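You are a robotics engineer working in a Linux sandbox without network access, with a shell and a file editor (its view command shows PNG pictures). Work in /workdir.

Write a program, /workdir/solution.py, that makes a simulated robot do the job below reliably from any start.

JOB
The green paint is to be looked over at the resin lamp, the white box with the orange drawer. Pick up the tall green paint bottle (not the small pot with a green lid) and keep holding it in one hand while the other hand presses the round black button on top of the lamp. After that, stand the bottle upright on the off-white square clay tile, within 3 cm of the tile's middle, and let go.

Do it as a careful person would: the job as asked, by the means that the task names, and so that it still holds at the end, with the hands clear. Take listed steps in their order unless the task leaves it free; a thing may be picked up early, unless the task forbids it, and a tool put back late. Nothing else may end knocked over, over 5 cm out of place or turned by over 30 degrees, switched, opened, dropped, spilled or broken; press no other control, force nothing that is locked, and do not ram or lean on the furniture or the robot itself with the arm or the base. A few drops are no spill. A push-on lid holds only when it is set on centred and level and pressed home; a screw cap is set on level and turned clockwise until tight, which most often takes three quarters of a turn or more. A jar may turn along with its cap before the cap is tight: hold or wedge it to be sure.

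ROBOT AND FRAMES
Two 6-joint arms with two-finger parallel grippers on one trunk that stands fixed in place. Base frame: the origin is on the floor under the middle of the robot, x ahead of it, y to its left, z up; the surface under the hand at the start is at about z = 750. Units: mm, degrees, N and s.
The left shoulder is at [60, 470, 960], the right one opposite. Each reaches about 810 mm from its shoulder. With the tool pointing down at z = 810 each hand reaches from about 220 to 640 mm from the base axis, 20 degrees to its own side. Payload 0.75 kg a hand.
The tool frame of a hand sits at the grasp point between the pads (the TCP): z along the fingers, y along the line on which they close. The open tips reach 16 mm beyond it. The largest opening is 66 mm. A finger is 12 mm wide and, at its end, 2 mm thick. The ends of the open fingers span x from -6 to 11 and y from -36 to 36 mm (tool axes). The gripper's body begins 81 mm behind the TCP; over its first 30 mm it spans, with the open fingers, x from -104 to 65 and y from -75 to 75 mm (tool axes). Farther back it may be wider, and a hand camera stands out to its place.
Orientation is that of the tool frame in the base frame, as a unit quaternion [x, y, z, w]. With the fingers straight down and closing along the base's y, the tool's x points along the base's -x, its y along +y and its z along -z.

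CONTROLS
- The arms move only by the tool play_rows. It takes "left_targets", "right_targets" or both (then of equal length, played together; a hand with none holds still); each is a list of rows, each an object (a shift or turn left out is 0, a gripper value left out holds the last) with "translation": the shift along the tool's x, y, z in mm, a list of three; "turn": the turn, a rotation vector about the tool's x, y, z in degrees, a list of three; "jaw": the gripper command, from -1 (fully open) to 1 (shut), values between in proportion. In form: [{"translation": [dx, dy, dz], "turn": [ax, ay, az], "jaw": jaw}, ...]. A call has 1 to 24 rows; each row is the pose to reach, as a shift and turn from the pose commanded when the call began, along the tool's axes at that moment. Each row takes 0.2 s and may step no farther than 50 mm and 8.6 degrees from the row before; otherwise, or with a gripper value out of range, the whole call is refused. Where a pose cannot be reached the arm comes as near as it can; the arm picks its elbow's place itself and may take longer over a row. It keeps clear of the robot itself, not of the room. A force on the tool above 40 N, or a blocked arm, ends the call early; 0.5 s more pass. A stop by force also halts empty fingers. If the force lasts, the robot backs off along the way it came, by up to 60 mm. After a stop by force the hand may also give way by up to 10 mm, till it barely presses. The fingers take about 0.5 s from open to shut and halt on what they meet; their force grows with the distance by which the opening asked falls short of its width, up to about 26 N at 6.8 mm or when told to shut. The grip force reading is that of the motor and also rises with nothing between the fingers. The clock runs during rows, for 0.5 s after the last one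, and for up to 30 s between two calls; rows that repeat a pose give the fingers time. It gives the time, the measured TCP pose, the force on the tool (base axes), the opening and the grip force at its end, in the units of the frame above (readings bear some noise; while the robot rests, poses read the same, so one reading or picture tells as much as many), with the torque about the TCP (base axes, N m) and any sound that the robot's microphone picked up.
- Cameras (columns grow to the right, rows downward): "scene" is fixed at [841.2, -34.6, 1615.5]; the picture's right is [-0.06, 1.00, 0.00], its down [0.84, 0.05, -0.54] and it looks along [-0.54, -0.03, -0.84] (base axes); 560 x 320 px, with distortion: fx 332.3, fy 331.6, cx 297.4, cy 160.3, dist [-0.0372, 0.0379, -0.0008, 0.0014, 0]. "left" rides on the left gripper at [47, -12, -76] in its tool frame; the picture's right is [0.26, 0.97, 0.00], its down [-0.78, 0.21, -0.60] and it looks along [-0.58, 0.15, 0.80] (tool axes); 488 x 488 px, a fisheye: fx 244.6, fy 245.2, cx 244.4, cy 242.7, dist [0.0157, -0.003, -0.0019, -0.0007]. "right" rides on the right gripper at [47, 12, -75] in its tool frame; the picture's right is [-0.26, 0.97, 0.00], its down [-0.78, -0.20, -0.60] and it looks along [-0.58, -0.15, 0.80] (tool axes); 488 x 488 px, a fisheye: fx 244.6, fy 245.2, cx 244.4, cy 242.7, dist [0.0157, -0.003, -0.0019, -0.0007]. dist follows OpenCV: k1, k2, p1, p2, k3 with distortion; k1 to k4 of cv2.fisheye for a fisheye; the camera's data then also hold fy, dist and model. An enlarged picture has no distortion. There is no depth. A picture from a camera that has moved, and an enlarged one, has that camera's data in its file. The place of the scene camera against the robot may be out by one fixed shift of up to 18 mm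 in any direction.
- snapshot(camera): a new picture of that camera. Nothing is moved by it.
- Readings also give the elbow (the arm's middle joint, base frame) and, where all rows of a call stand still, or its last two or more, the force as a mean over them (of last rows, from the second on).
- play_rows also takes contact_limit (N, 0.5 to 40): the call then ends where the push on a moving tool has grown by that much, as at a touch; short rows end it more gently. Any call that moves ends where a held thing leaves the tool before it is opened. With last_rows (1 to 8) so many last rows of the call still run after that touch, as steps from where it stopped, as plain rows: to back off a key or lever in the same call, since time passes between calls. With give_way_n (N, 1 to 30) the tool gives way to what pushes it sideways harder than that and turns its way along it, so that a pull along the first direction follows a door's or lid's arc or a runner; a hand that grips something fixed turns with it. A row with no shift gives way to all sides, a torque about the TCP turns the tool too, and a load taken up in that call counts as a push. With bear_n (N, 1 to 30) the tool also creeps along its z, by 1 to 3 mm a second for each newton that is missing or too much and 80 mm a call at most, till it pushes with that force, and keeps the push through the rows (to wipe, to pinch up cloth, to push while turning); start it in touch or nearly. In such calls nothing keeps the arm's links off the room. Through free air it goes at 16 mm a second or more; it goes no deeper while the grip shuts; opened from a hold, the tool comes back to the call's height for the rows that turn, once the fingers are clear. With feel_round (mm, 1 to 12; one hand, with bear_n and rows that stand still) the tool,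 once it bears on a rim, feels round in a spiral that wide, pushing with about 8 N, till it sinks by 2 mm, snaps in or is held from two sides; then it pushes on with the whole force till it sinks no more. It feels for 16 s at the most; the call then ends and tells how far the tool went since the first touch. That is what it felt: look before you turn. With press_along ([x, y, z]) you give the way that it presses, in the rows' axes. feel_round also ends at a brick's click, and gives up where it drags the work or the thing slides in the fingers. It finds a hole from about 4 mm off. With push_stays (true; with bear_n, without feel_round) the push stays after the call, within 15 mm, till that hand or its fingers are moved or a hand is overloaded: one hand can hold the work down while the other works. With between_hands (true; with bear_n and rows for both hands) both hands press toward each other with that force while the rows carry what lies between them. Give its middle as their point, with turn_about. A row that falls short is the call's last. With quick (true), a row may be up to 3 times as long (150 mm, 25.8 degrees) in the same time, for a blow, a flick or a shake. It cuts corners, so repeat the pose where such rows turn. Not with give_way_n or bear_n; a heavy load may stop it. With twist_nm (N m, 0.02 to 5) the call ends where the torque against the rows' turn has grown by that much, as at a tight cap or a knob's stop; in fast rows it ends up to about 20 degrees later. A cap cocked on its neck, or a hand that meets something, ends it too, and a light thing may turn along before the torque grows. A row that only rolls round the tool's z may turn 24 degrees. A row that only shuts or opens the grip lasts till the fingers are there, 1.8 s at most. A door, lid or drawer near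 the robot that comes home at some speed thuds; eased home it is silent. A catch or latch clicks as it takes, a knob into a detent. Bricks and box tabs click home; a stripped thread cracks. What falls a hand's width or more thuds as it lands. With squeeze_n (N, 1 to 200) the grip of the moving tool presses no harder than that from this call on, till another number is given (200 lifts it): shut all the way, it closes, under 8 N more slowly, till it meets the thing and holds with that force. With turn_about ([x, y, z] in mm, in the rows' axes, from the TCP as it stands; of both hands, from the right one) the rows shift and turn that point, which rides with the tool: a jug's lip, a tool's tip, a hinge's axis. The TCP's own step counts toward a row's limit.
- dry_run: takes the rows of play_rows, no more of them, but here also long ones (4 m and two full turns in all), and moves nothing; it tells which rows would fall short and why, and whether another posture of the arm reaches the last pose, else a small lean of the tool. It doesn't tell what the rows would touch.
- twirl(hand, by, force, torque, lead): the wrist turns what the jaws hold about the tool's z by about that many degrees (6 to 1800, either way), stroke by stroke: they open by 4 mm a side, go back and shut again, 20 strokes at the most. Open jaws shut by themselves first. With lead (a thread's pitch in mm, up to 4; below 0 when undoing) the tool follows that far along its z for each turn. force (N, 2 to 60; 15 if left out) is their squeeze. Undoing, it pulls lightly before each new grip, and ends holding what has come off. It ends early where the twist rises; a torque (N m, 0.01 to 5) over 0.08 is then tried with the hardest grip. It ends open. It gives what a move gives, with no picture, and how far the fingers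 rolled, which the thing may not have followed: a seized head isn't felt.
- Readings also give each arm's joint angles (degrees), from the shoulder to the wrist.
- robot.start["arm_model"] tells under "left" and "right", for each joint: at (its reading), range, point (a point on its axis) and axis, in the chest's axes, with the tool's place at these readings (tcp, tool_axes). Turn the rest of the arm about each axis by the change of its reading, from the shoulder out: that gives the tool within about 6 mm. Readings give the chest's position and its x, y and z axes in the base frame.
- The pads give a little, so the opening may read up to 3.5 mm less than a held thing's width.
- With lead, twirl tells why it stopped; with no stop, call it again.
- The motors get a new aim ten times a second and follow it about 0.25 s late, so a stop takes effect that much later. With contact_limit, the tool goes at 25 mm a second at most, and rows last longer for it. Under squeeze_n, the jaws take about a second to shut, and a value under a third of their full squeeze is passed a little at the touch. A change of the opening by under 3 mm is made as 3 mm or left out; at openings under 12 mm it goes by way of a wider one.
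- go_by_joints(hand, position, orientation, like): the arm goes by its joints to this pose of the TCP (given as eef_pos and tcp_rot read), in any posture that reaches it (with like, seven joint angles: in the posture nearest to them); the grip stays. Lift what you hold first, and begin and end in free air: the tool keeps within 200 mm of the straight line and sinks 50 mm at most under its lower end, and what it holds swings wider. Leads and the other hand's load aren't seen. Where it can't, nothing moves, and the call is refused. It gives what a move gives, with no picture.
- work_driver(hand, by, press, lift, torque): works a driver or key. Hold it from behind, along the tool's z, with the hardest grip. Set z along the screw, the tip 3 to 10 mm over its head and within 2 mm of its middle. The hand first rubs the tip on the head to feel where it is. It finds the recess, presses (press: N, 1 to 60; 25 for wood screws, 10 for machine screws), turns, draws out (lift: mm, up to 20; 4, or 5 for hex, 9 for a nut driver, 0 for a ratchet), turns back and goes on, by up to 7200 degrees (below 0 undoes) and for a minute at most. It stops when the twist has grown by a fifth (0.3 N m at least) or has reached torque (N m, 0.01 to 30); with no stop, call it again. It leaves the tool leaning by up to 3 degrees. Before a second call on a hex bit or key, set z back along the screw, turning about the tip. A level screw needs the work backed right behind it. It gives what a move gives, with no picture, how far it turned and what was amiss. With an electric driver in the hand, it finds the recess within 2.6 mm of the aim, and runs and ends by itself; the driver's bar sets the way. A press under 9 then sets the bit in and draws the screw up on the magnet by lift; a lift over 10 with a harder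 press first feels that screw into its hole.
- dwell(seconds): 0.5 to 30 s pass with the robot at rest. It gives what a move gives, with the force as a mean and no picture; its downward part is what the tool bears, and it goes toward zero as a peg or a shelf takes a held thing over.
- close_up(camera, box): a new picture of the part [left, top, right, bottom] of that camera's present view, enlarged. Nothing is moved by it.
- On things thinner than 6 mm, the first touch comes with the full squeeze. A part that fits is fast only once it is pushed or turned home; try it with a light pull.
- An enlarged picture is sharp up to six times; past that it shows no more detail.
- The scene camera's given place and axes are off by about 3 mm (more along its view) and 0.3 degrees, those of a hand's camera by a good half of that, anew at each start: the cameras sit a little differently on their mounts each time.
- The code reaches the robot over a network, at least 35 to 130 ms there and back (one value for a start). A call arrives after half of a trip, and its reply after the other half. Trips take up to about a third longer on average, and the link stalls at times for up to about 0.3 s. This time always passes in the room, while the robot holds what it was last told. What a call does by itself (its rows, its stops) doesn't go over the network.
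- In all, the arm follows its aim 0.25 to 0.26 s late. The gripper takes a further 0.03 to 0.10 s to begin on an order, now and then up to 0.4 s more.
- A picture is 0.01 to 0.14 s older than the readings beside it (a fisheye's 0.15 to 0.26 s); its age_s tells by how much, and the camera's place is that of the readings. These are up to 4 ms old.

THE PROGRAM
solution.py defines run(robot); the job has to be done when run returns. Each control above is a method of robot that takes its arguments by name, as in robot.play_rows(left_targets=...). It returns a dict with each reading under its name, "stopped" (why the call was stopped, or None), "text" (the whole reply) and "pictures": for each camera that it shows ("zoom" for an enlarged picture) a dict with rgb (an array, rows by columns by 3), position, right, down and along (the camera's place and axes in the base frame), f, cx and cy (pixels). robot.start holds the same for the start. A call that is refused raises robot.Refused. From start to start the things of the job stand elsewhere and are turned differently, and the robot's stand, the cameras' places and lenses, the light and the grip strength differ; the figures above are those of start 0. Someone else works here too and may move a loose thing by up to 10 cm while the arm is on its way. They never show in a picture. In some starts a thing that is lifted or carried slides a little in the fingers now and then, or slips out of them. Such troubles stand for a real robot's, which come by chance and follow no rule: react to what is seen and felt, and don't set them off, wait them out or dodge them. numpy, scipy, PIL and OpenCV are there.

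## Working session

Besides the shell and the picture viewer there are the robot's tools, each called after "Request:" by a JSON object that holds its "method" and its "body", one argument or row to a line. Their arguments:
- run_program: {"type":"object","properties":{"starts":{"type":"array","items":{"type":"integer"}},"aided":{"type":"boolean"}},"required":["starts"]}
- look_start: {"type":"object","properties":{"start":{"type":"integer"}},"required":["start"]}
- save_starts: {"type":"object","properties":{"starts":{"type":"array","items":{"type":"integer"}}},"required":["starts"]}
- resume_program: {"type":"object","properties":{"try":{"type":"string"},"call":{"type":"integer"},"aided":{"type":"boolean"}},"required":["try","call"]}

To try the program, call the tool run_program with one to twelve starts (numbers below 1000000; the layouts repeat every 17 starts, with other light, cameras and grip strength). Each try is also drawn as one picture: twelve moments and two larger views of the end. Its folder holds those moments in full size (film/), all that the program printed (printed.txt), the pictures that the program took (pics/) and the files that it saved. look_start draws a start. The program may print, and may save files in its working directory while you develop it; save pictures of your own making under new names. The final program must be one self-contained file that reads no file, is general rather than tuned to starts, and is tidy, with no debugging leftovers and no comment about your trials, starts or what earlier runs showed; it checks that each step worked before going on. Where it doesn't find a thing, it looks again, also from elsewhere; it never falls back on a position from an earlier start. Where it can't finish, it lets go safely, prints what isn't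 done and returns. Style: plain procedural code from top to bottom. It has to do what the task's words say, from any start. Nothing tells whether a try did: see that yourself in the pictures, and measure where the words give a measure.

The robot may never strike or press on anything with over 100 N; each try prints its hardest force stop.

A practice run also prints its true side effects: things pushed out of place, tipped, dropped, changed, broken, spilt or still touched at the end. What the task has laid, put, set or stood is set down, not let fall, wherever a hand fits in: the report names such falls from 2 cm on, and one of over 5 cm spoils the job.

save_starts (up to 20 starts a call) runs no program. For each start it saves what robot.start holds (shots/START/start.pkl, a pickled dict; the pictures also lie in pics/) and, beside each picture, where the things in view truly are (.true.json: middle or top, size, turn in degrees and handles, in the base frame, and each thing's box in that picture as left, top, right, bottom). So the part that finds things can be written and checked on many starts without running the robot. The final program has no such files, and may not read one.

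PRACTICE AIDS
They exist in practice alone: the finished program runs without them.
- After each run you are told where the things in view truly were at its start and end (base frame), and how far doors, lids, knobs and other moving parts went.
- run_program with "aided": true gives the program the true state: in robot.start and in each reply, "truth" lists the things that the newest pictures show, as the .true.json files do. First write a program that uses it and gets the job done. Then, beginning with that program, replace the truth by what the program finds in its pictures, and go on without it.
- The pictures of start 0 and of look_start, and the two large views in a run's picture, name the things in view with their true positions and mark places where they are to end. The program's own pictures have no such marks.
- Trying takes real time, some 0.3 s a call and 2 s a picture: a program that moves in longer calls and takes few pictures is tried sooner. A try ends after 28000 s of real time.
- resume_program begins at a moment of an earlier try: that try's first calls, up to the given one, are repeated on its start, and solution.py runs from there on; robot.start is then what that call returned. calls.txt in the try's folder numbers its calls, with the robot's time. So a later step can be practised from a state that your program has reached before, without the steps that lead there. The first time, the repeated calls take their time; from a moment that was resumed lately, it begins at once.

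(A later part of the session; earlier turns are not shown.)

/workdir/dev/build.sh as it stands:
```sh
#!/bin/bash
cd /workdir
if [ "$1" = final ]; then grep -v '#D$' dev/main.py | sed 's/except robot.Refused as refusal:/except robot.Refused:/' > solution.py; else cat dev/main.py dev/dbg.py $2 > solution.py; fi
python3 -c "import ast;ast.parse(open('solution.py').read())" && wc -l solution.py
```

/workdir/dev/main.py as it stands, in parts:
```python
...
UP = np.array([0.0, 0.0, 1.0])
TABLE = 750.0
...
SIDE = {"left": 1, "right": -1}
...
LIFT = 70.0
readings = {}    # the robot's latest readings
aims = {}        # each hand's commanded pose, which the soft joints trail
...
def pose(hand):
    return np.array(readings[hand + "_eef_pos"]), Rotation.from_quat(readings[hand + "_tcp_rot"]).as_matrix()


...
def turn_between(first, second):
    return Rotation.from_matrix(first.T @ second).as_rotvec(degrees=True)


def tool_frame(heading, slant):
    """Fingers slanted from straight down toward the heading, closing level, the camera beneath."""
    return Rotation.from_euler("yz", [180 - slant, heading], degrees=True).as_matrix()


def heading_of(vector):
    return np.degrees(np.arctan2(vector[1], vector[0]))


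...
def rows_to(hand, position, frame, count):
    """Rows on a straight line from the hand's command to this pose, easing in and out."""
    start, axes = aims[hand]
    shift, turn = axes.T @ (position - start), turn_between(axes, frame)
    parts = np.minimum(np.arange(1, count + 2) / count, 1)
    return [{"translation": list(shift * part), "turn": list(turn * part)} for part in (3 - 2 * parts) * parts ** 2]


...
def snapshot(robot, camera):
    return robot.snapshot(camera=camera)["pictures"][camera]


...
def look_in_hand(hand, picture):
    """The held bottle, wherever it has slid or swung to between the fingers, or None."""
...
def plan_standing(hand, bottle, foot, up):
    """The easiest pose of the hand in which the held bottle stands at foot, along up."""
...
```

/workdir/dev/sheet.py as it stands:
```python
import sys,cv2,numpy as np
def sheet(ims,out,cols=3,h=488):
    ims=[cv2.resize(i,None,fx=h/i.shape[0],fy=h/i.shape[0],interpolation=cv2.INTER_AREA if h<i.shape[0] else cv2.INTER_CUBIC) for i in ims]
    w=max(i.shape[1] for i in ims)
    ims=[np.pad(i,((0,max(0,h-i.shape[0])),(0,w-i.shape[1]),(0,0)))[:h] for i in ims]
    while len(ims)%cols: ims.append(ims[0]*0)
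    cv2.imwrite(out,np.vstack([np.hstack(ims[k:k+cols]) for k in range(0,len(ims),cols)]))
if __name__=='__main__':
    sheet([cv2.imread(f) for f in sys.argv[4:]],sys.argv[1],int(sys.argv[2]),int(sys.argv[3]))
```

View /tmp/a.png

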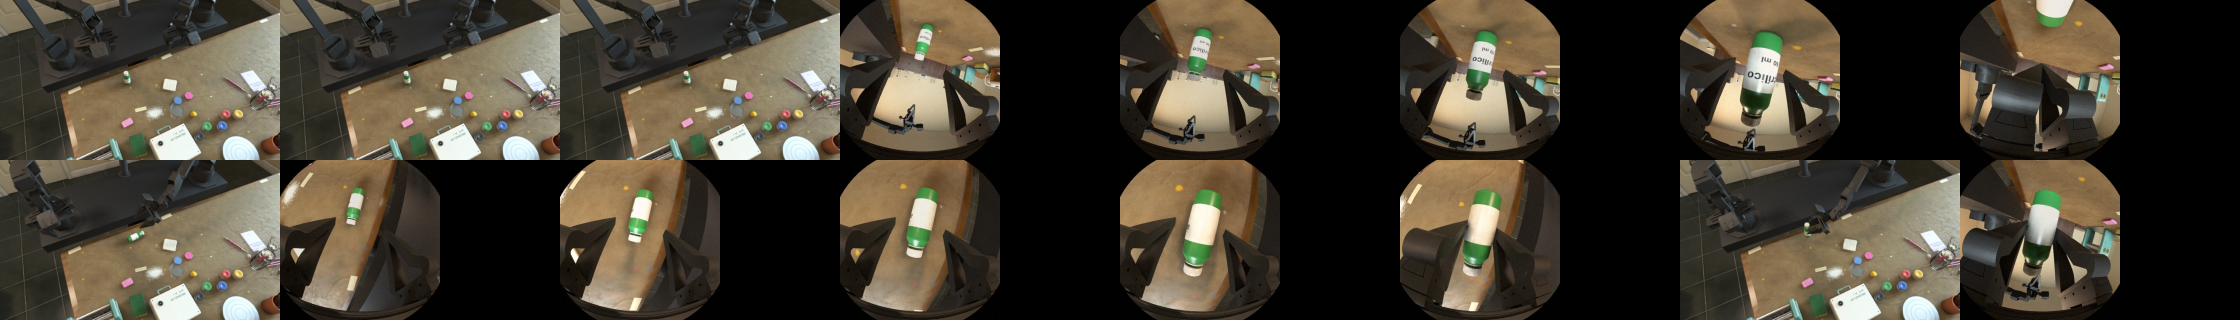

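Request:
{"method": "run_program", "body": {
  "starts": [3001,3002,3003,3004,3005,3006,3007,3008,3009,3010,3011,3012]
}}

```text
start 3001: the program ran to its end; ended at 82 s after 67 calls; force stops 0; side effects: none; picture: runs/025_start3001/film.png
truly, at the start (base frame, mm): acrylic paint bottle middle [306.0, -25.0, 799.0], turned 126.0 degrees; resin lamp button middle [685.0, -130.0, 843.0], slid to -0.0 (shut 0.0, open 2.0); dry clay tile middle [252.0, 74.0, 754.0], turned 63.0 degrees; lid middle [306.0, -25.0, 846.0], turned 126.0 degrees; clay disc middle [510.0, 141.0, 754.0], turned -90.0 degrees; clay disc middle [511.0, 71.0, 754.0], turned -90.0 degrees; pink polymer clay slab middle [510.0, -220.0, 754.0], turned -84.0 degrees; rinsing cup middle [575.0, 22.0, 788.0], turned -90.0 degrees; yellow clay ball middle [616.0, 100.0, 763.0]; sponge middle [635.0, -215.0, 766.0]
truly, at the end (base frame, mm): acrylic paint bottle middle [254.0, 65.0, 807.0], turned 106.0 degrees; resin lamp button middle [685.0, -130.0, 843.0], slid to -0.0 (shut 0.0, open 2.0); dry clay tile middle [252.0, 74.0, 754.0], turned 63.0 degrees; lid middle [254.0, 65.0, 854.0], turned 106.0 degrees; clay disc middle [510.0, 141.0, 754.0], turned -90.0 degrees; clay disc middle [511.0, 71.0, 754.0], turned -90.0 degrees; clay roller crank middle [616.0, -443.0, 874.0], turned to 0.0 degrees (shut 0.0, open 360.0); rinsing cup middle [575.0, 22.0, 788.0], turned -90.0 degrees; back roller middle [644.0, -395.0, 855.0], turned to 0.0 degrees (shut 0.0, open 360.0); yellow clay ball middle [616.0, 100.0, 763.0]; pink polymer clay slab middle [510.0, -220.0, 754.0], turned -84.0 degrees; ribbed modelling tool middle [562.0, 424.0, 754.0], turned -160.0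 degrees; red paint pot lid middle [688.0, 242.0, 779.0], turned -90.0 degrees
truly, parts that move: resin lamp button slides from 0 (shut) to 2 (open) mm: -0 at the start, -0 to 1.5 on the way, -0 at the end; clay roller crank turns from 0 (shut) to 360 (open) degrees: 0 at the start, 0 to 0 on the way, 0 at the end; back roller turns from 0 (shut) to 360 (open) degrees: 0 at the start, 0 to 0 on the way, 0 at the end; resin lamp drawer slides from 0 (shut) to 100 (open) mm: 0 at the start, 0 to 0 on the way, 0 at the end
Done.

start 3002: the program ran to its end; ended at 87 s after 67 calls; force stops 0; side effects: none; picture: runs/025_start3002/film.png
truly, at the start (base frame, mm): acrylic paint bottle middle [328.0, -152.0, 799.0], turned 150.0 degrees; resin lamp button middle [685.0, -130.0, 843.0], slid to -0.0 (shut 0.0, open 2.0); dry clay tile middle [350.0, -9.0, 754.0], turned -177.0 degrees; lid middle [328.0, -152.0, 846.0], turned 150.0 degrees; clay disc middle [511.0, 71.0, 754.0], turned -90.0 degrees; clay disc middle [510.0, 141.0, 754.0], turned -90.0 degrees; rinsing cup middle [575.0, 22.0, 788.0], turned -90.0 degrees; pink polymer clay slab middle [510.0, -220.0, 754.0], turned -84.0 degrees; yellow clay ball middle [616.0, 100.0, 763.0]
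truly, at the end (base frame, mm): acrylic paint bottle middle [354.0, -12.0, 807.0], turned 160.0 degrees; resin lamp button middle [685.0, -130.0, 843.0], slid to -0.0 (shut 0.0, open 2.0); dry clay tile middle [350.0, -9.0, 754.0], turned -177.0 degrees; lid middle [354.0, -12.0, 854.0], turned 160.0 degrees; clay disc middle [511.0, 71.0, 754.0], turned -90.0 degrees; clay disc middle [510.0, 141.0, 754.0], turned -90.0 degrees; rinsing cup middle [575.0, 22.0, 788.0], turned -90.0 degrees; clay roller crank middle [616.0, -443.0, 874.0], turned to 0.0 degrees (shut 0.0, open 360.0); yellow clay ball middle [616.0, 100.0, 763.0]; pink polymer clay slab middle [510.0, -220.0, 754.0], turned -84.0 degrees; green paint pot lid middle [699.0, 119.0, 779.0], turned -90.0 degrees; green paint pot middle [699.0, 119.0, 765.0], turned -90.0 degrees; resin lamp drawer middle [683.0, -80.0, 774.0], slid to 0.0 (shut 0.0, open 100.0); resin pot lid middle [722.0, 59.0, 779.0], turned -90.0 degrees; red paint pot lid middle [688.0, 242.0, 779.0], turned -90.0 degrees; resin pot middle [722.0, 59.0, 765.0], turned -90.0 degrees
truly, parts that move: resin lamp button slides from 0 (shut) to 2 (open) mm: -0 at the start, -0 to 1.5 on the way, -0 at the end; clay roller crank turns from 0 (shut) to 360 (open) degrees: 0 at the start, 0 to 0 on the way, 0 at the end; resin lamp drawer slides from 0 (shut) to 100 (open) mm: 0 at the start, 0 to 0 on the way, 0 at the end; back roller turns from 0 (shut) to 360 (open) degrees: 0 at the start, 0 to 0 on the way, 0 at the end
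Done.

start 3003: the program ran to its end; ended at 81 s after 67 calls; force stops 0; side effects: none; picture: runs/025_start3003/film.png
truly, at the start (base frame, mm): acrylic paint bottle middle [316.0, -67.0, 799.0], turned 45.0 degrees; resin lamp button middle [685.0, -180.0, 843.0], slid to -0.0 (shut 0.0, open 2.0); dry clay tile middle [369.0, 47.0, 754.0], turned -50.0 degrees; lid middle [316.0, -67.0, 846.0], turned 45.0 degrees; pink polymer clay slab middle [510.0, -270.0, 754.0], turned -84.0 degrees; rinsing cup middle [575.0, -28.0, 788.0], turned -90.0 degrees; clay disc middle [510.0, 91.0, 754.0], turned -90.0 degrees; clay disc middle [511.0, 21.0, 754.0], turned -90.0 degrees; sponge middle [635.0, -265.0, 766.0]; back roller middle [644.0, -445.0, 855.0], turned to 0.0 degrees (shut 0.0, open 360.0); resin lamp drawer middle [683.0, -130.0, 774.0], slid to 0.0 (shut 0.0, open 100.0); clay roller crank middle [616.0, -493.0, 874.0], turned to 0.0 degrees (shut 0.0, open 360.0); resin lamp middle [720.0, -130.0, 795.0], turned -90.0 degrees; yellow clay ball middle [616.0, 50.0, 763.0]
truly, at the end (base frame, mm): acrylic paint bottle middle [370.0, 40.0, 807.0], turned 55.0 degrees; resin lamp button middle [685.0, -180.0, 843.0], slid to -0.0 (shut 0.0, open 2.0); dry clay tile middle [369.0, 47.0, 754.0], turned -50.0 degrees; lid middle [370.0, 39.0, 854.0], turned 55.0 degrees; clay disc middle [510.0, 91.0, 754.0], turned -90.0 degrees; clay disc middle [511.0, 21.0, 754.0], turned -90.0 degrees; rinsing cup middle [575.0, -28.0, 788.0], turned -90.0 degrees; yellow clay ball middle [616.0, 50.0, 763.0]; clay roller crank middle [616.0, -493.0, 874.0], turned to 0.0 degrees (shut 0.0, open 360.0); back roller middle [644.0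, -445.0, 855.0], turned to 0.0 degrees (shut 0.0, open 360.0); ribbed modelling tool middle [562.0, 374.0, 754.0], turned -160.0 degrees; red paint pot lid middle [688.0, 192.0, 779.0], turned -90.0 degrees; red paint pot middle [688.0, 192.0, 765.0], turned -90.0 degrees; green paint pot lid middle [699.0, 69.0, 779.0], turned -90.0 degrees; pink polymer clay slab middle [510.0, -270.0, 754.0], turned -84.0 degrees; green paint pot middle [699.0, 69.0, 765.0], turned -90.0 degrees
truly, parts that move: resin lamp button slides from 0 (shut) to 2 (open) mm: -0 at the start, -0 to 1.5 on the way, -0 at the end; back roller turns from 0 (shut) to 360 (open) degrees: 0 at the start, 0 to 0 on the way, 0 at the end; resin lamp drawer slides from 0 (shut) to 100 (open) mm: 0 at the start, 0 to 0 on the way, 0 at the end; clay roller crank turns from 0 (shut) to 360 (open) degrees: 0 at the start, 0 to 0 on the way, 0 at the end
Done.

start 3004: the program ran to its end; ended at 137 s after 117 calls; force stops 0; side effects: none; picture: runs/025_start3004/film.png
truly, at the start (base frame, mm): acrylic paint bottle middle [314.0, -155.0, 799.0], turned 43.0 degrees; resin lamp button middle [685.0, -130.0, 843.0], slid to -0.0 (shut 0.0, open 2.0); dry clay tile middle [310.0, -26.0, 754.0], turned 18.0 degrees; lid middle [314.0, -155.0, 846.0], turned 43.0 degrees; clay disc middle [511.0, 71.0, 754.0], turned -90.0 degrees; clay disc middle [510.0, 141.0, 754.0], turned -90.0 degrees; rinsing cup middle [575.0, 22.0, 788.0], turned -90.0 degrees; yellow clay ball middle [616.0, 100.0, 763.0]; pink polymer clay slab middle [510.0, -220.0, 754.0], turned -84.0 degrees; clay roller crank middle [616.0, -443.0, 874.0], turned to 0.0 degrees (shut 0.0, open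 360.0); back roller middle [644.0, -395.0, 855.0], turned to 0.0 degrees (shut 0.0, open 360.0); green paint pot lid middle [699.0, 119.0, 779.0], turned -90.0 degrees; green paint pot middle [699.0, 119.0, 765.0], turned -90.0 degrees; resin lamp drawer middle [683.0, -80.0, 774.0], slid to 0.0 (shut 0.0, open 100.0); resin pot lid middle [722.0, 59.0, 779.0], turned -90.0 degrees; sponge middle [635.0, -215.0, 766.0]
truly, at the end (base frame, mm): acrylic paint bottle middle [307.0, -30.0, 807.0], turned -96.0 degrees; resin lamp button middle [685.0, -130.0, 843.0], slid to -0.0 (shut 0.0, open 2.0); dry clay tile middle [310.0, -25.0, 754.0], turned 18.0 degrees; lid middle [307.0, -30.0, 854.0], turned -96.0 degrees; clay disc middle [511.0, 71.0, 754.0], turned -90.0 degrees; clay disc middle [510.0, 141.0, 754.0], turned -90.0 degrees; rinsing cup middle [575.0, 22.0, 788.0], turned -90.0 degrees; clay roller crank middle [616.0, -443.0, 874.0], turned to 0.0 degrees (shut 0.0, open 360.0); yellow clay ball middle [616.0, 100.0, 763.0]; back roller middle [644.0, -395.0, 855.0], turned to 0.0 degrees (shut 0.0, open 360.0); pink polymer clay slab middle [510.0, -220.0, 754.0], turned -84.0 degrees; green paint pot lid middle [699.0, 119.0, 779.0], turned -90.0 degrees; green paint pot middle [699.0, 119.0, 765.0], turned -90.0 degrees; red paint pot lid middle [688.0, 242.0, 779.0], turned -90.0 degrees; resin lamp drawer middle [683.0, -80.0, 774.0], slid to 0.0 (shut 0.0, open 100.0)
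truly, parts that move: resin lamp button slides from 0 (shut) to 2 (open) mm: -0 at the start, -0 to 1.5 on the way, -0 at the end; clay roller crank turns from 0 (shut) to 360 (open) degrees: 0 at the start, 0 to 0 on the way, 0 at the end; back roller turns from 0 (shut) to 360 (open) degrees: 0 at the start, 0 to 0 on the way, 0 at the end; resin lamp drawer slides from 0 (shut) to 100 (open) mm: 0 at the start, 0 to 0 on the way, 0 at the end
Done.

start 3005: the program ran to its end; ended at 82 s after 66 calls; force stops 0; side effects: none; picture: runs/025_start3005/film.png
truly, at the start (base frame, mm): acrylic paint bottle middle [351.0, -139.0, 799.0], turned -93.0 degrees; resin lamp button middle [685.0, -130.0, 843.0], slid to -0.0 (shut 0.0, open 2.0); dry clay tile middle [241.0, 25.0, 754.0], turned -22.0 degrees; lid middle [351.0, -139.0, 846.0], turned -93.0 degrees; clay disc middle [511.0, 71.0, 754.0], turned -90.0 degrees; clay disc middle [510.0, 141.0, 754.0], turned -90.0 degrees; rinsing cup middle [575.0, 22.0, 788.0], turned -90.0 degrees; yellow clay ball middle [616.0, 100.0, 763.0]; green paint pot lid middle [699.0, 119.0, 779.0], turned -90.0 degrees; pink polymer clay slab middle [510.0, -220.0, 754.0], turned -84.0 degrees; green paint pot middle [699.0, 119.0, 765.0], turned -90.0 degrees; red paint pot lid middle [688.0, 242.0, 779.0], turned -90.0 degrees; resin pot lid middle [722.0, 59.0, 779.0], turned -90.0 degrees; resin lamp drawer middle [683.0, -80.0, 774.0], slid to 0.0 (shut 0.0, open 100.0); red paint pot middle [688.0, 242.0, 765.0], turned -90.0 degrees; resin pot middle [722.0, 59.0, 765.0], turned -90.0 degrees
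truly, at the end (base frame, mm): acrylic paint bottle middle [241.0, 19.0, 807.0], turned -129.0 degrees; resin lamp button middle [685.0, -130.0, 843.0], slid to -0.0 (shut 0.0, open 2.0); dry clay tile middle [241.0, 25.0, 754.0], turned -22.0 degrees; lid middle [241.0, 18.0, 854.0], turned -129.0 degrees; clay disc middle [511.0, 71.0, 754.0], turned -90.0 degrees; clay disc middle [510.0, 141.0, 754.0], turned -90.0 degrees; clay roller crank middle [616.0, -443.0, 874.0], turned to 0.0 degrees (shut 0.0, open 360.0); rinsing cup middle [575.0, 22.0, 788.0], turned -90.0 degrees; back roller middle [644.0, -395.0, 855.0], turned to 0.0 degrees (shut 0.0, open 360.0); yellow clay ball middle [616.0, 100.0, 763.0]; pink polymer clay slab middle [510.0, -220.0, 754.0], turned -84.0 degrees; green paint pot lid middle [699.0, 119.0, 779.0], turned -90.0 degrees
truly, parts that move: resin lamp button slides from 0 (shut) to 2 (open) mm: -0 at the start, -0 to 1.5 on the way, -0 at the end; resin lamp drawer slides from 0 (shut) to 100 (open) mm: 0 at the start, 0 to 0 on the way, 0 at the end; clay roller crank turns from 0 (shut) to 360 (open) degrees: 0 at the start, 0 to 0 on the way, 0 at the end; back roller turns from 0 (shut) to 360 (open) degrees: 0 at the start, 0 to 0 on the way, 0 at the end
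Done.

start 3006: the program ran to its end; ended at 80 s after 63 calls; force stops 0; side effects: none; picture: runs/025_start3006/film.png
truly, at the start (base frame, mm): acrylic paint bottle middle [354.0, -176.0, 799.0], turned -165.0 degrees; resin lamp button middle [685.0, -130.0, 843.0], slid to -0.0 (shut 0.0, open 2.0); dry clay tile middle [344.0, 32.0, 754.0], turned 144.0 degrees; lid middle [354.0, -176.0, 846.0], turned -165.0 degrees; clay disc middle [511.0, 70.0, 754.0], turned -90.0 degrees; pink polymer clay slab middle [510.0, -220.0, 754.0], turned -84.0 degrees; clay disc middle [510.0, 140.0, 754.0], turned -90.0 degrees; rinsing cup middle [575.0, 22.0, 788.0], turned -90.0 degrees; clay roller crank middle [616.0, -443.0, 874.0], turned to 0.0 degrees (shut 0.0, open 360.0); back roller middle [644.0, -395.0, 855.0], turned to 0.0 degrees (shut 0.0, open 360.0); sponge middle [635.0, -215.0, 766.0]; yellow clay ball middle [616.0, 100.0, 763.0]
truly, at the end (base frame, mm): acrylic paint bottle middle [346.0, 28.0, 807.0], turned -160.0 degrees; resin lamp button middle [685.0, -130.0, 843.0], slid to -0.0 (shut 0.0, open 2.0); dry clay tile middle [344.0, 32.0, 754.0], turned 144.0 degrees; lid middle [346.0, 28.0, 854.0], turned -160.0 degrees; clay disc middle [510.0, 140.0, 754.0], turned -90.0 degrees; clay disc middle [511.0, 70.0, 754.0], turned -90.0 degrees; clay roller crank middle [616.0, -443.0, 874.0], turned to 0.0 degrees (shut 0.0, open 360.0); rinsing cup middle [575.0, 22.0, 788.0], turned -90.0 degrees; back roller middle [644.0, -395.0, 855.0], turned to 0.0 degrees (shut 0.0, open 360.0); yellow clay ball middle [616.0, 100.0, 763.0]; pink polymer clay slab middle [510.0, -220.0, 754.0], turned -84.0 degrees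; green paint pot lid middle [699.0, 119.0, 779.0], turned -90.0 degrees; red paint pot lid middle [688.0, 242.0, 779.0], turned -90.0 degrees; green paint pot middle [699.0, 119.0, 765.0], turned -90.0 degrees; red paint pot middle [688.0, 242.0, 765.0], turned -90.0 degrees; ribbed modelling tool middle [562.0, 423.0, 754.0], turned -160.0 degrees
truly, parts that move: resin lamp button slides from 0 (shut) to 2 (open) mm: -0 at the start, -0 to 1.5 on the way, -0 at the end; clay roller crank turns from 0 (shut) to 360 (open) degrees: 0 at the start, 0 to 0 on the way, 0 at the end; back roller turns from 0 (shut) to 360 (open) degrees: 0 at the start, 0 to 0 on the way, 0 at the end; resin lamp drawer slides from 0 (shut) to 100 (open) mm: 0 at the start, 0 to 0 on the way, 0 at the end
Done.

start 3007: the program ran to its end; ended at 90 s after 73 calls; force stops 0; side effects: none; picture: runs/025_start3007/film.png
truly, at the start (base frame, mm): acrylic paint bottle middle [340.0, -193.0, 799.0], turned -14.0 degrees; resin lamp button middle [685.0, -180.0, 843.0], slid to -0.0 (shut 0.0, open 2.0); dry clay tile middle [239.0, -75.0, 754.0], turned 126.0 degrees; lid middle [340.0, -193.0, 846.0], turned -14.0 degrees; clay disc middle [511.0, 21.0, 754.0], turned -90.0 degrees; clay disc middle [510.0, 91.0, 754.0], turned -90.0 degrees; rinsing cup middle [575.0, -28.0, 788.0], turned -90.0 degrees; pink polymer clay slab middle [510.0, -270.0, 754.0], turned -84.0 degrees; clay roller crank middle [616.0, -493.0, 874.0], turned to 0.0 degrees (shut 0.0, open 360.0); yellow clay ball middle [616.0, 50.0, 763.0]; back roller middle [644.0, -445.0, 855.0], turned to 0.0 degrees (shut 0.0, open 360.0)
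truly, at the end (base frame, mm): acrylic paint bottle middle [242.0, -84.0, 807.0], turned -49.0 degrees; resin lamp button middle [685.0, -180.0, 843.0], slid to -0.0 (shut 0.0, open 2.0); dry clay tile middle [239.0, -75.0, 754.0], turned 126.0 degrees; lid middle [242.0, -84.0, 854.0], turned -49.0 degrees; clay disc middle [511.0, 21.0, 754.0], turned -90.0 degrees; clay disc middle [510.0, 91.0, 754.0], turned -90.0 degrees; rinsing cup middle [575.0, -28.0, 788.0], turned -90.0 degrees; clay roller crank middle [616.0, -493.0, 874.0], turned to 0.0 degrees (shut 0.0, open 360.0); back roller middle [644.0, -445.0, 855.0], turned to 0.0 degrees (shut 0.0, open 360.0); yellow clay ball middle [616.0, 50.0, 763.0]; pink polymer clay slab middle [510.0, -270.0, 754.0], turned -84.0 degrees
truly, parts that move: resin lamp button slides from 0 (shut) to 2 (open) mm: -0 at the start, -0 to 1.5 on the way, -0 at the end; clay roller crank turns from 0 (shut) to 360 (open) degrees: 0 at the start, 0 to 0 on the way, 0 at the end; back roller turns from 0 (shut) to 360 (open) degrees: 0 at the start, 0 to 0 on the way, 0 at the end; resin lamp drawer slides from 0 (shut) to 100 (open) mm: 0 at the start, 0 to 0 on the way, 0 at the end
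Done.

start 3008: the program ran to its end; ended at 84 s after 65 calls; force stops 0; side effects: none; picture: runs/025_start3008/film.png
truly, at the start (base frame, mm): acrylic paint bottle middle [347.0, -117.0, 799.0], turned 148.0 degrees; resin lamp button middle [685.0, -130.0, 843.0], slid to -0.0 (shut 0.0, open 2.0); dry clay tile middle [420.0, 81.0, 754.0], turned -66.0 degrees; lid middle [347.0, -117.0, 846.0], turned 148.0 degrees; clay disc middle [511.0, 70.0, 754.0], turned -90.0 degrees; clay disc middle [510.0, 140.0, 754.0], turned -90.0 degrees; rinsing cup middle [575.0, 22.0, 788.0], turned -90.0 degrees; yellow clay ball middle [616.0, 100.0, 763.0]; pink polymer clay slab middle [510.0, -220.0, 754.0], turned -84.0 degrees; green paint pot lid middle [699.0, 119.0, 779.0], turned -90.0 degrees; green paint pot middle [699.0, 119.0, 765.0], turned -90.0 degrees; resin lamp drawer middle [683.0, -80.0, 774.0], slid to 0.0 (shut 0.0, open 100.0); sponge middle [635.0, -215.0, 766.0]; resin pot lid middle [722.0, 59.0, 779.0], turned -90.0 degrees; red paint pot lid middle [688.0, 242.0, 779.0], turned -90.0 degrees; resin pot middle [722.0, 59.0, 765.0], turned -90.0 degrees
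truly, at the end (base frame, mm): acrylic paint bottle middle [423.0, 75.0, 807.0], turned 162.0 degrees; resin lamp button middle [685.0, -130.0, 843.0], slid to -0.0 (shut 0.0, open 2.0); dry clay tile middle [420.0, 81.0, 754.0], turned -66.0 degrees; lid middle [423.0, 75.0, 854.0], turned 162.0 degrees; clay disc middle [510.0, 140.0, 754.0], turned -90.0 degrees; clay disc middle [511.0, 70.0, 754.0], turned -90.0 degrees; rinsing cup middle [575.0, 22.0, 788.0], turned -90.0 degrees; yellow clay ball middle [616.0, 100.0, 763.0]; clay roller crank middle [616.0, -443.0, 874.0], turned to 0.0 degrees (shut 0.0, open 360.0); red paint pot lid middle [688.0, 242.0, 779.0], turned -90.0 degrees; green paint pot lid middle [699.0, 119.0, 779.0], turned -90.0 degrees; red paint pot middle [688.0, 242.0, 765.0], turned -90.0 degrees; green paint pot middle [699.0, 119.0, 765.0], turned -90.0 degrees; back roller middle [644.0, -395.0, 855.0], turned to 0.0 degrees (shut 0.0, open 360.0); ribbed modelling tool middle [562.0, 423.0, 754.0], turned -160.0 degrees; blue paint pot lid middle [728.0, 188.0, 779.0], turned -90.0 degrees
truly, parts that move: resin lamp button slides from 0 (shut) to 2 (open) mm: -0 at the start, -0 to 1.5 on the way, -0 at the end; resin lamp drawer slides from 0 (shut) to 100 (open) mm: 0 at the start, 0 to 0 on the way, 0 at the end; clay roller crank turns from 0 (shut) to 360 (open) degrees: 0 at the start, 0 to 0 on the way, 0 at the end; back roller turns from 0 (shut) to 360 (open) degrees: 0 at the start, 0 to 0 on the way, 0 at the end
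Done.

start 3009: the program ran to its end; ended at 84 s after 65 calls; force stops 0; side effects: none; picture: runs/025_start3009/film.png
truly, at the start (base frame, mm): acrylic paint bottle middle [287.0, -163.0, 799.0], turned -135.0 degrees; resin lamp button middle [685.0, -130.0, 843.0], slid to -0.0 (shut 0.0, open 2.0); dry clay tile middle [395.0, 61.0, 754.0], turned -158.0 degrees; lid middle [287.0, -163.0, 846.0], turned -135.0 degrees; clay disc middle [511.0, 70.0, 754.0], turned -90.0 degrees; clay disc middle [510.0, 140.0, 754.0], turned -90.0 degrees; rinsing cup middle [575.0, 22.0, 788.0], turned -90.0 degrees; pink polymer clay slab middle [510.0, -220.0, 754.0], turned -84.0 degrees; yellow clay ball middle [616.0, 100.0, 763.0]
truly, at the end (base frame, mm): acrylic paint bottle middle [402.0, 54.0, 807.0], turned -123.0 degrees; resin lamp button middle [685.0, -130.0, 843.0], slid to -0.0 (shut 0.0, open 2.0); dry clay tile middle [395.0, 61.0, 754.0], turned -158.0 degrees; lid middle [402.0, 54.0, 854.0], turned -123.0 degrees; clay disc middle [510.0, 140.0, 754.0], turned -90.0 degrees; clay disc middle [511.0, 70.0, 754.0], turned -90.0 degrees; rinsing cup middle [575.0, 22.0, 788.0], turned -90.0 degrees; yellow clay ball middle [616.0, 100.0, 763.0]; clay roller crank middle [616.0, -443.0, 874.0], turned to 0.0 degrees (shut 0.0, open 360.0); green paint pot lid middle [699.0, 119.0, 779.0], turned -90.0 degrees; back roller middle [644.0, -395.0, 855.0], turned to 0.0 degrees (shut 0.0, open 360.0); red paint pot lid middle [688.0, 242.0, 779.0], turned -90.0 degrees; green paint pot middle [699.0, 119.0, 765.0], turned -90.0 degrees; red paint pot middle [688.0, 242.0, 765.0], turned -90.0 degrees; resin pot lid middle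 [722.0, 59.0, 779.0], turned -90.0 degrees; blue paint pot lid middle [728.0, 188.0, 779.0], turned -90.0 degrees
truly, parts that move: resin lamp button slides from 0 (shut) to 2 (open) mm: -0 at the start, -0 to 1.5 on the way, -0 at the end; clay roller crank turns from 0 (shut) to 360 (open) degrees: 0 at the start, 0 to 0 on the way, 0 at the end; back roller turns from 0 (shut) to 360 (open) degrees: 0 at the start, 0 to 0 on the way, 0 at the end; resin lamp drawer slides from 0 (shut) to 100 (open) mm: 0 at the start, 0 to 0 on the way, 0 at the end
Done.

start 3010: the program ran to its end; ended at 86 s after 64 calls; force stops 0; side effects: none; picture: runs/025_start3010/film.png
truly, at the start (base frame, mm): acrylic paint bottle middle [287.0, -180.0, 799.0], turned 161.0 degrees; resin lamp button middle [685.0, -180.0, 843.0], slid to -0.0 (shut 0.0, open 2.0); dry clay tile middle [405.0, 31.0, 754.0], turned 52.0 degrees; lid middle [287.0, -180.0, 846.0], turned 161.0 degrees; clay disc middle [510.0, 90.0, 754.0], turned -90.0 degrees; clay disc middle [511.0, 20.0, 754.0], turned -90.0 degrees; rinsing cup middle [575.0, -28.0, 788.0], turned -90.0 degrees; yellow clay ball middle [616.0, 50.0, 763.0]; pink polymer clay slab middle [510.0, -270.0, 754.0], turned -84.0 degrees; green paint pot lid middle [699.0, 69.0, 779.0], turned -90.0 degrees; green paint pot middle [699.0, 69.0, 765.0], turned -90.0 degrees; red paint pot lid middle [688.0, 192.0, 779.0], turned -90.0 degrees; red paint pot middle [688.0, 192.0, 765.0], turned -90.0 degrees; resin pot lid middle [722.0, 9.0, 779.0], turned -90.0 degrees; clay roller crank middle [616.0, -493.0, 874.0], turned to 0.0 degrees (shut 0.0, open 360.0); blue paint pot lid middle [728.0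, 138.0, 779.0], turned -90.0 degrees
truly, at the end (base frame, mm): acrylic paint bottle middle [408.0, 26.0, 807.0], turned 179.0 degrees; resin lamp button middle [685.0, -180.0, 843.0], slid to -0.0 (shut 0.0, open 2.0); dry clay tile middle [405.0, 31.0, 754.0], turned 53.0 degrees; lid middle [408.0, 26.0, 854.0], turned 179.0 degrees; clay disc middle [510.0, 90.0, 754.0], turned -90.0 degrees; clay disc middle [511.0, 20.0, 754.0], turned -90.0 degrees; rinsing cup middle [575.0, -28.0, 788.0], turned -90.0 degrees; yellow clay ball middle [616.0, 50.0, 763.0]; clay roller crank middle [616.0, -493.0, 874.0], turned to 0.0 degrees (shut 0.0, open 360.0); red paint pot lid middle [688.0, 192.0, 779.0], turned -90.0 degrees; ribbed modelling tool middle [562.0, 373.0, 754.0], turned -160.0 degrees; back roller middle [644.0, -445.0, 855.0], turned to 0.0 degrees (shut 0.0, open 360.0); green paint pot lid middle [699.0, 69.0, 779.0], turned -90.0 degrees; red paint pot middle [688.0, 192.0, 765.0], turned -90.0 degrees; green paint pot middle [699.0, 69.0, 765.0], turned -90.0 degrees; pink polymer clay slab middle [510.0, -270.0, 754.0], turned -84.0 degrees
truly, parts that move: resin lamp button slides from 0 (shut) to 2 (open) mm: -0 at the start, -0 to 1.5 on the way, -0 at the end; clay roller crank turns from 0 (shut) to 360 (open) degrees: 0 at the start, 0 to 0 on the way, 0 at the end; back roller turns from 0 (shut) to 360 (open) degrees: 0 at the start, 0 to 0 on the way, 0 at the end; resin lamp drawer slides from 0 (shut) to 100 (open) mm: 0 at the start, 0 to 0 on the way, 0 at the end; banding wheel plate turns from 0 (shut) to 360 (open) degrees: -0 at the start, -0 to -0 on the way, -0 at the end
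Done.

start 3011: the program ran to its end; ended at 84 s after 72 calls; force stops 0; side effects: none; picture: runs/025_start3011/film.png
truly, at the start (base frame, mm): acrylic paint bottle middle [267.0, -155.0, 799.0], turned -82.0 degrees; resin lamp button middle [685.0, -180.0, 843.0], slid to -0.0 (shut 0.0, open 2.0); dry clay tile middle [236.0, -72.0, 754.0], turned 167.0 degrees; lid middle [267.0, -155.0, 846.0], turned -82.0 degrees; clay disc middle [511.0, 21.0, 754.0], turned -90.0 degrees; clay disc middle [510.0, 91.0, 754.0], turned -90.0 degrees; rinsing cup middle [575.0, -28.0, 788.0], turned -90.0 degrees; yellow clay ball middle [616.0, 50.0, 763.0]; pink polymer clay slab middle [510.0, -270.0, 754.0], turned -84.0 degrees; clay roller crank middle [616.0, -493.0, 874.0], turned to 0.0 degrees (shut 0.0, open 360.0); back roller middle [644.0, -445.0, 855.0], turned to 0.0 degrees (shut 0.0, open 360.0); green paint pot lid middle [699.0, 69.0, 779.0], turned -90.0 degrees; green paint pot middle [699.0, 69.0, 765.0], turned -90.0 degrees; resin lamp drawer middle [683.0, -130.0, 774.0], slid to 0.0 (shut 0.0, open 100.0); resin pot lid middle [722.0, 9.0, 779.0], turned -90.0 degrees; resin pot middle [722.0, 9.0, 765.0], turned -90.0 degrees
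truly, at the end (base frame, mm): acrylic paint bottle middle [237.0, -80.0, 807.0], turned -92.0 degrees; resin lamp button middle [685.0, -180.0, 843.0], slid to -0.0 (shut 0.0, open 2.0); dry clay tile middle [236.0, -72.0, 754.0], turned 167.0 degrees; lid middle [237.0, -80.0, 854.0], turned -92.0 degrees; clay disc middle [511.0, 21.0, 754.0], turned -90.0 degrees; clay disc middle [510.0, 91.0, 754.0], turned -90.0 degrees; rinsing cup middle [575.0, -28.0, 788.0], turned -90.0 degrees; clay roller crank middle [616.0, -493.0, 874.0], turned to 0.0 degrees (shut 0.0, open 360.0); back roller middle [644.0, -445.0, 855.0], turned to 0.0 degrees (shut 0.0, open 360.0); yellow clay ball middle [616.0, 50.0, 763.0]; pink polymer clay slab middle [510.0, -270.0, 754.0], turned -84.0 degrees
truly, parts that move: resin lamp button slides from 0 (shut) to 2 (open) mm: -0 at the start, -0 to 1.5 on the way, -0 at the end; clay roller crank turns from 0 (shut) to 360 (open) degrees: 0 at the start, 0 to 0 on the way, 0 at the end; back roller turns from 0 (shut) to 360 (open) degrees: 0 at the start, 0 to 0 on the way, 0 at the end; resin lamp drawer slides from 0 (shut) to 100 (open) mm: 0 at the start, 0 to 0 on the way, 0 at the end
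Done.

start 3012: the program ran to its end; ended at 82 s after 65 calls; force stops 0; side effects: none; picture: runs/025_start3012/film.png
truly, at the start (base frame, mm): acrylic paint bottle middle [376.0, -130.0, 799.0], turned 0.0 degrees; resin lamp button middle [685.0, -130.0, 843.0], slid to -0.0 (shut 0.0, open 2.0); dry clay tile middle [394.0, 61.0, 754.0], turned -36.0 degrees; lid middle [376.0, -130.0, 846.0], turned 0.0 degrees; clay roller crank middle [616.0, -443.0, 874.0], turned to 0.0 degrees (shut 0.0, open 360.0); pink polymer clay slab middle [510.0, -220.0, 754.0], turned -84.0 degrees; back roller middle [644.0, -395.0, 855.0], turned to 0.0 degrees (shut 0.0, open 360.0); clay disc middle [511.0, 71.0, 754.0], turned -90.0 degrees; clay disc middle [510.0, 141.0, 754.0], turned -90.0 degrees; rinsing cup middle [575.0, 22.0, 788.0], turned -90.0 degrees; sponge middle [635.0, -215.0, 766.0]; yellow clay ball middle [616.0, 100.0, 763.0]
truly, at the end (base frame, mm): acrylic paint bottle middle [398.0, 58.0, 807.0], turned 10.0 degrees; resin lamp button middle [685.0, -130.0, 843.0], slid to -0.0 (shut 0.0, open 2.0); dry clay tile middle [394.0, 61.0, 754.0], turned -36.0 degrees; lid middle [398.0, 58.0, 854.0], turned 10.0 degrees; clay disc middle [510.0, 141.0, 754.0], turned -90.0 degrees; clay disc middle [511.0, 71.0, 754.0], turned -90.0 degrees; rinsing cup middle [575.0, 22.0, 788.0], turned -90.0 degrees; yellow clay ball middle [616.0, 100.0, 763.0]; clay roller crank middle [616.0, -443.0, 874.0], turned to 0.0 degrees (shut 0.0, open 360.0); back roller middle [644.0, -395.0, 855.0], turned to 0.0 degrees (shut 0.0, open 360.0); green paint pot lid middle [699.0, 119.0, 779.0], turned -90.0 degrees; red paint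 pot lid middle [688.0, 242.0, 779.0], turned -90.0 degrees; green paint pot middle [699.0, 119.0, 765.0], turned -90.0 degrees; red paint pot middle [688.0, 242.0, 765.0], turned -90.0 degrees; ribbed modelling tool middle [562.0, 424.0, 754.0], turned -160.0 degrees; blue paint pot lid middle [728.0, 188.0, 779.0], turned -90.0 degrees
truly, parts that move: resin lamp button slides from 0 (shut) to 2 (open) mm: -0 at the start, -0 to 1.5 on the way, -0 at the end; clay roller crank turns from 0 (shut) to 360 (open) degrees: 0 at the start, 0 to 0 on the way, 0 at the end; back roller turns from 0 (shut) to 360 (open) degrees: 0 at the start, 0 to 0 on the way, 0 at the end; resin lamp drawer slides from 0 (shut) to 100 (open) mm: 0 at the start, 0 to 0 on the way, 0 at the end
Done.
```

```bash
cd /workdir && python3 dev/sheet.py /tmp/a.png 9 170 $(ls runs/025_start3004/pics/*left.png runs/025_start3004/pics/*right.png | sort | tail -n +3); python3 dev/sheet.py /tmp/b.png 8 190 $(for r in runs/024_start* runs/025_start*; do ls $r/pics/*left.png | sort | tail -2 | head -1; done); ls -d runs/024_start* runs/025_start* | sed 's/.*start//' | tr '\n' ' '
```

```text
212 213 214 215 216 217 218 219 220 221 222 223 3001 3002 3003 3004 3005 3006 3007 3008 3009 3010 3011 3012 
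```

View /tmp/a.png

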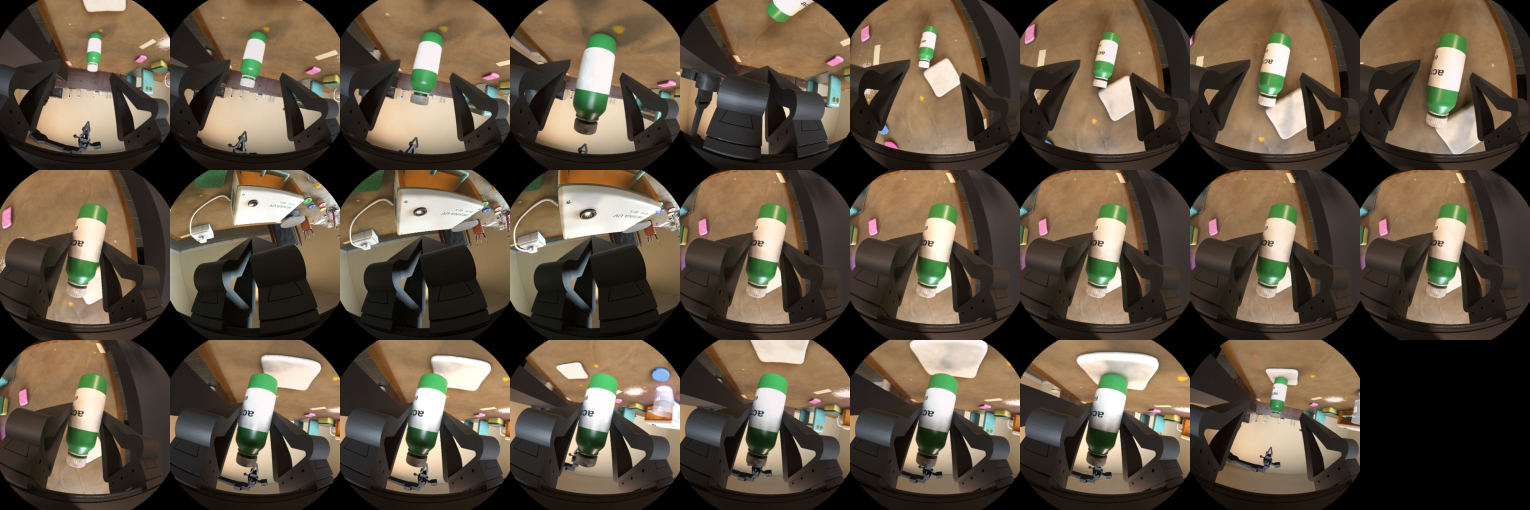

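View /tmp/b.png

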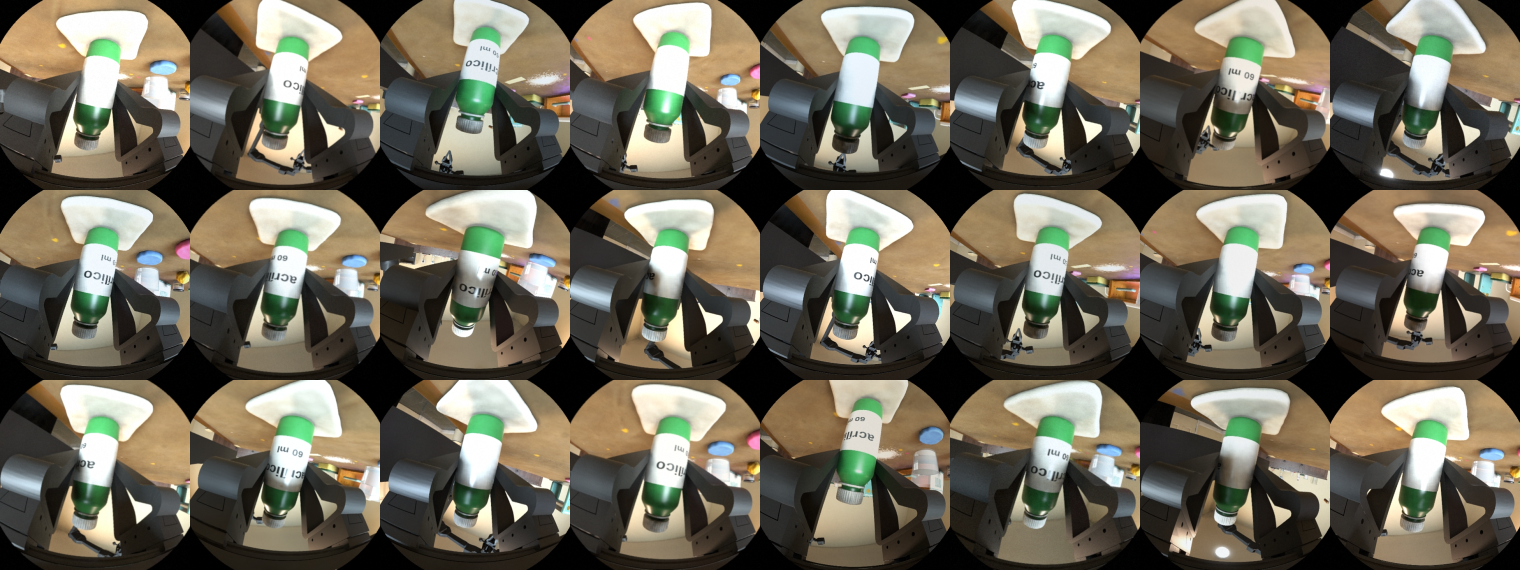

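```bash
cd /workdir && cp solution.py dev/final_025.py && sed -n '30,100p' runs/025_start3004/calls.txt | awk '{printf "%s:%s:%s ", $1,$2,$4}'; dev/build.sh dbg
```

```text
30:35.3:go_by_joints 31:37.9:play_rows 32:38.0:snapshot 33:40.3:play_rows 34:40.4:snapshot 35:42.2:play_rows 36:42.3:snapshot 37:43.8:play_rows 38:43.9:snapshot 39:45.5:play_rows 40:49.3:play_rows 41:52.1:play_rows 42:52.1:snapshot 43:52.5:dry_run 44:53.7:play_rows 45:55.1:play_rows 46:60.2:play_rows 47:60.3:snapshot 48:63.0:play_rows 49:63.0:snapshot 50:64.7:play_rows 51:64.8:snapshot 52:65.9:play_rows 53:66.9:play_rows 54:67.9:play_rows 55:68.9:play_rows 56:69.9:play_rows 57:70.9:play_rows 58:71.9:play_rows 59:72.9:play_rows 60:74.5:play_rows 61:76.9:play_rows 62:78.1:play_rows 63:79.5:play_rows 64:79.6:dry_run 65:84.0:play_rows 66:84.1:snapshot 67:85.2:close_up 68:85.4:snapshot 69:85.8:dry_run 70:86.0:snapshot 71:86.8:snapshot 72:87.8:close_up 73:88.1:snapshot 74:89.2:close_up 75:89.4:snapshot 76:89.8:dry_run 77:89.9:snapshot 78:91.0:snapshot 79:92.1:close_up 80:92.4:snapshot 81:93.5:close_up 82:93.8:snapshot 83:94.2:dry_run 84:94.3:snapshot 85:99.5:play_rows 86:103.7:play_rows 87:103.8:snapshot 88:104.3:snapshot 89:105.3:close_up 90:105.5:snapshot 91:107.6:play_rows 92:109.4:play_rows 93:109.5:dry_run 94:112.7:play_rows 95:112.8:snapshot 96:118.6:play_rows 97:118.7:snapshot 98:120.7:play_rows 99:120.8:snapshot 100:122.3:play_rows 885 solution.py
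```

Request:
{"method": "run_program", "body": {
  "starts": [3004]
}}

```text
start 3004: the program ran to its end; ended at 84 s after 67 calls; force stops 0; side effects: none; picture: runs/026_start3004/film.png
truly, at the start (base frame, mm): acrylic paint bottle middle [314.0, -155.0, 799.0], turned 43.0 degrees; resin lamp button middle [685.0, -130.0, 843.0], slid to -0.0 (shut 0.0, open 2.0); dry clay tile middle [310.0, -26.0, 754.0], turned 18.0 degrees; lid middle [314.0, -155.0, 846.0], turned 43.0 degrees; clay disc middle [511.0, 71.0, 754.0], turned -90.0 degrees; clay disc middle [510.0, 141.0, 754.0], turned -90.0 degrees; rinsing cup middle [575.0, 22.0, 788.0], turned -90.0 degrees; yellow clay ball middle [616.0, 100.0, 763.0]; pink polymer clay slab middle [510.0, -220.0, 754.0], turned -84.0 degrees; clay roller crank middle [616.0, -443.0, 874.0], turned to 0.0 degrees (shut 0.0, open 360.0); back roller middle [644.0, -395.0, 855.0], turned to 0.0 degrees (shut 0.0, open 360.0); green paint pot lid middle [699.0, 119.0, 779.0], turned -90.0 degrees; green paint pot middle [699.0, 119.0, 765.0], turned -90.0 degrees; resin lamp drawer middle [683.0, -80.0, 774.0], slid to 0.0 (shut 0.0, open 100.0); resin pot lid middle [722.0, 59.0, 779.0], turned -90.0 degrees; sponge middle [635.0, -215.0, 766.0]
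truly, at the end (base frame, mm): acrylic paint bottle middle [307.0, -34.0, 807.0], turned 52.0 degrees; resin lamp button middle [685.0, -130.0, 843.0], slid to -0.0 (shut 0.0, open 2.0); dry clay tile middle [310.0, -26.0, 754.0], turned 18.0 degrees; lid middle [307.0, -34.0, 854.0], turned 52.0 degrees; clay disc middle [511.0, 71.0, 754.0], turned -90.0 degrees; clay disc middle [510.0, 141.0, 754.0], turned -90.0 degrees; rinsing cup middle [575.0, 22.0, 788.0], turned -90.0 degrees; clay roller crank middle [616.0, -443.0, 874.0], turned to 0.0 degrees (shut 0.0, open 360.0); yellow clay ball middle [616.0, 100.0, 763.0]; back roller middle [644.0, -395.0, 855.0], turned to 0.0 degrees (shut 0.0, open 360.0); pink polymer clay slab middle [510.0, -220.0, 754.0], turned -84.0 degrees; green paint pot lid middle [699.0, 119.0, 779.0], turned -90.0 degrees; resin lamp drawer middle [683.0, -80.0, 774.0], slid to 0.0 (shut 0.0, open 100.0); green paint pot middle [699.0, 119.0, 765.0], turned -90.0 degrees
truly, parts that move: resin lamp button slides from 0 (shut) to 2 (open) mm: -0 at the start, -0 to 1.5 on the way, -0 at the end; clay roller crank turns from 0 (shut) to 360 (open) degrees: 0 at the start, 0 to 0 on the way, 0 at the end; back roller turns from 0 (shut) to 360 (open) degrees: 0 at the start, 0 to 0 on the way, 0 at the end; resin lamp drawer slides from 0 (shut) to 100 (open) mm: 0 at the start, 0 to 0 on the way, 0 at the end
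Done.
```

```bash
cd /workdir && cat > dev/x_refused.py <<'EOF'

def run(robot):
    readings.update(robot.start)
    readings.update(robot.play_rows(left_targets=[{}]))
    aims.update({hand: pose(hand) for hand in SIDE})
    P = builtins.print
    P("pose", pose("left")[0], "\n", pose("left")[1], "J", readings["left_joint angles"])
    held = look_in_hand("left", snapshot(robot, "left"))
    P("held", held["foot"], held["frame"][:, 2])
    position, frame = plan_standing("left", held, np.append(held["foot"][:2], TABLE + LIFT), UP)
    P("target", position, "\n", frame, "turn", turn_between(pose("left")[1], frame), np.linalg.norm(turn_between(pose("left")[1], frame)))
    P(robot.dry_run(left_targets=rows_to("left", position, frame, 20))["text"][:600])
    halt = np.array([320, 150, pose("left")[0][2]]), tool_frame(heading_of(frame[:, 1]) - 90, 0)
    P("halt", halt[0], heading_of(frame[:, 1]) - 90)
    try:
        r = robot.go_by_joints(hand="left", position=list(halt[0]), like=[50, 10, 0, 90, 0, 90, 0], orientation=list(Rotation.from_matrix(halt[1]).as_quat()))
        P("went", r["left_joint angles"])
    except robot.Refused as e:
        P("refused", e)
    P([(j["at"], j["range"]) for j in ARM(robot)])
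def ARM(robot):
    import json
    try:
        m = robot.start["arm_model"]["left"]
        return m["joints"] if isinstance(m, dict) else m
    except Exception as e:
        return []
EOF
dev/build.sh dbg dev/x_refused.py
```

```text
912 solution.py
```

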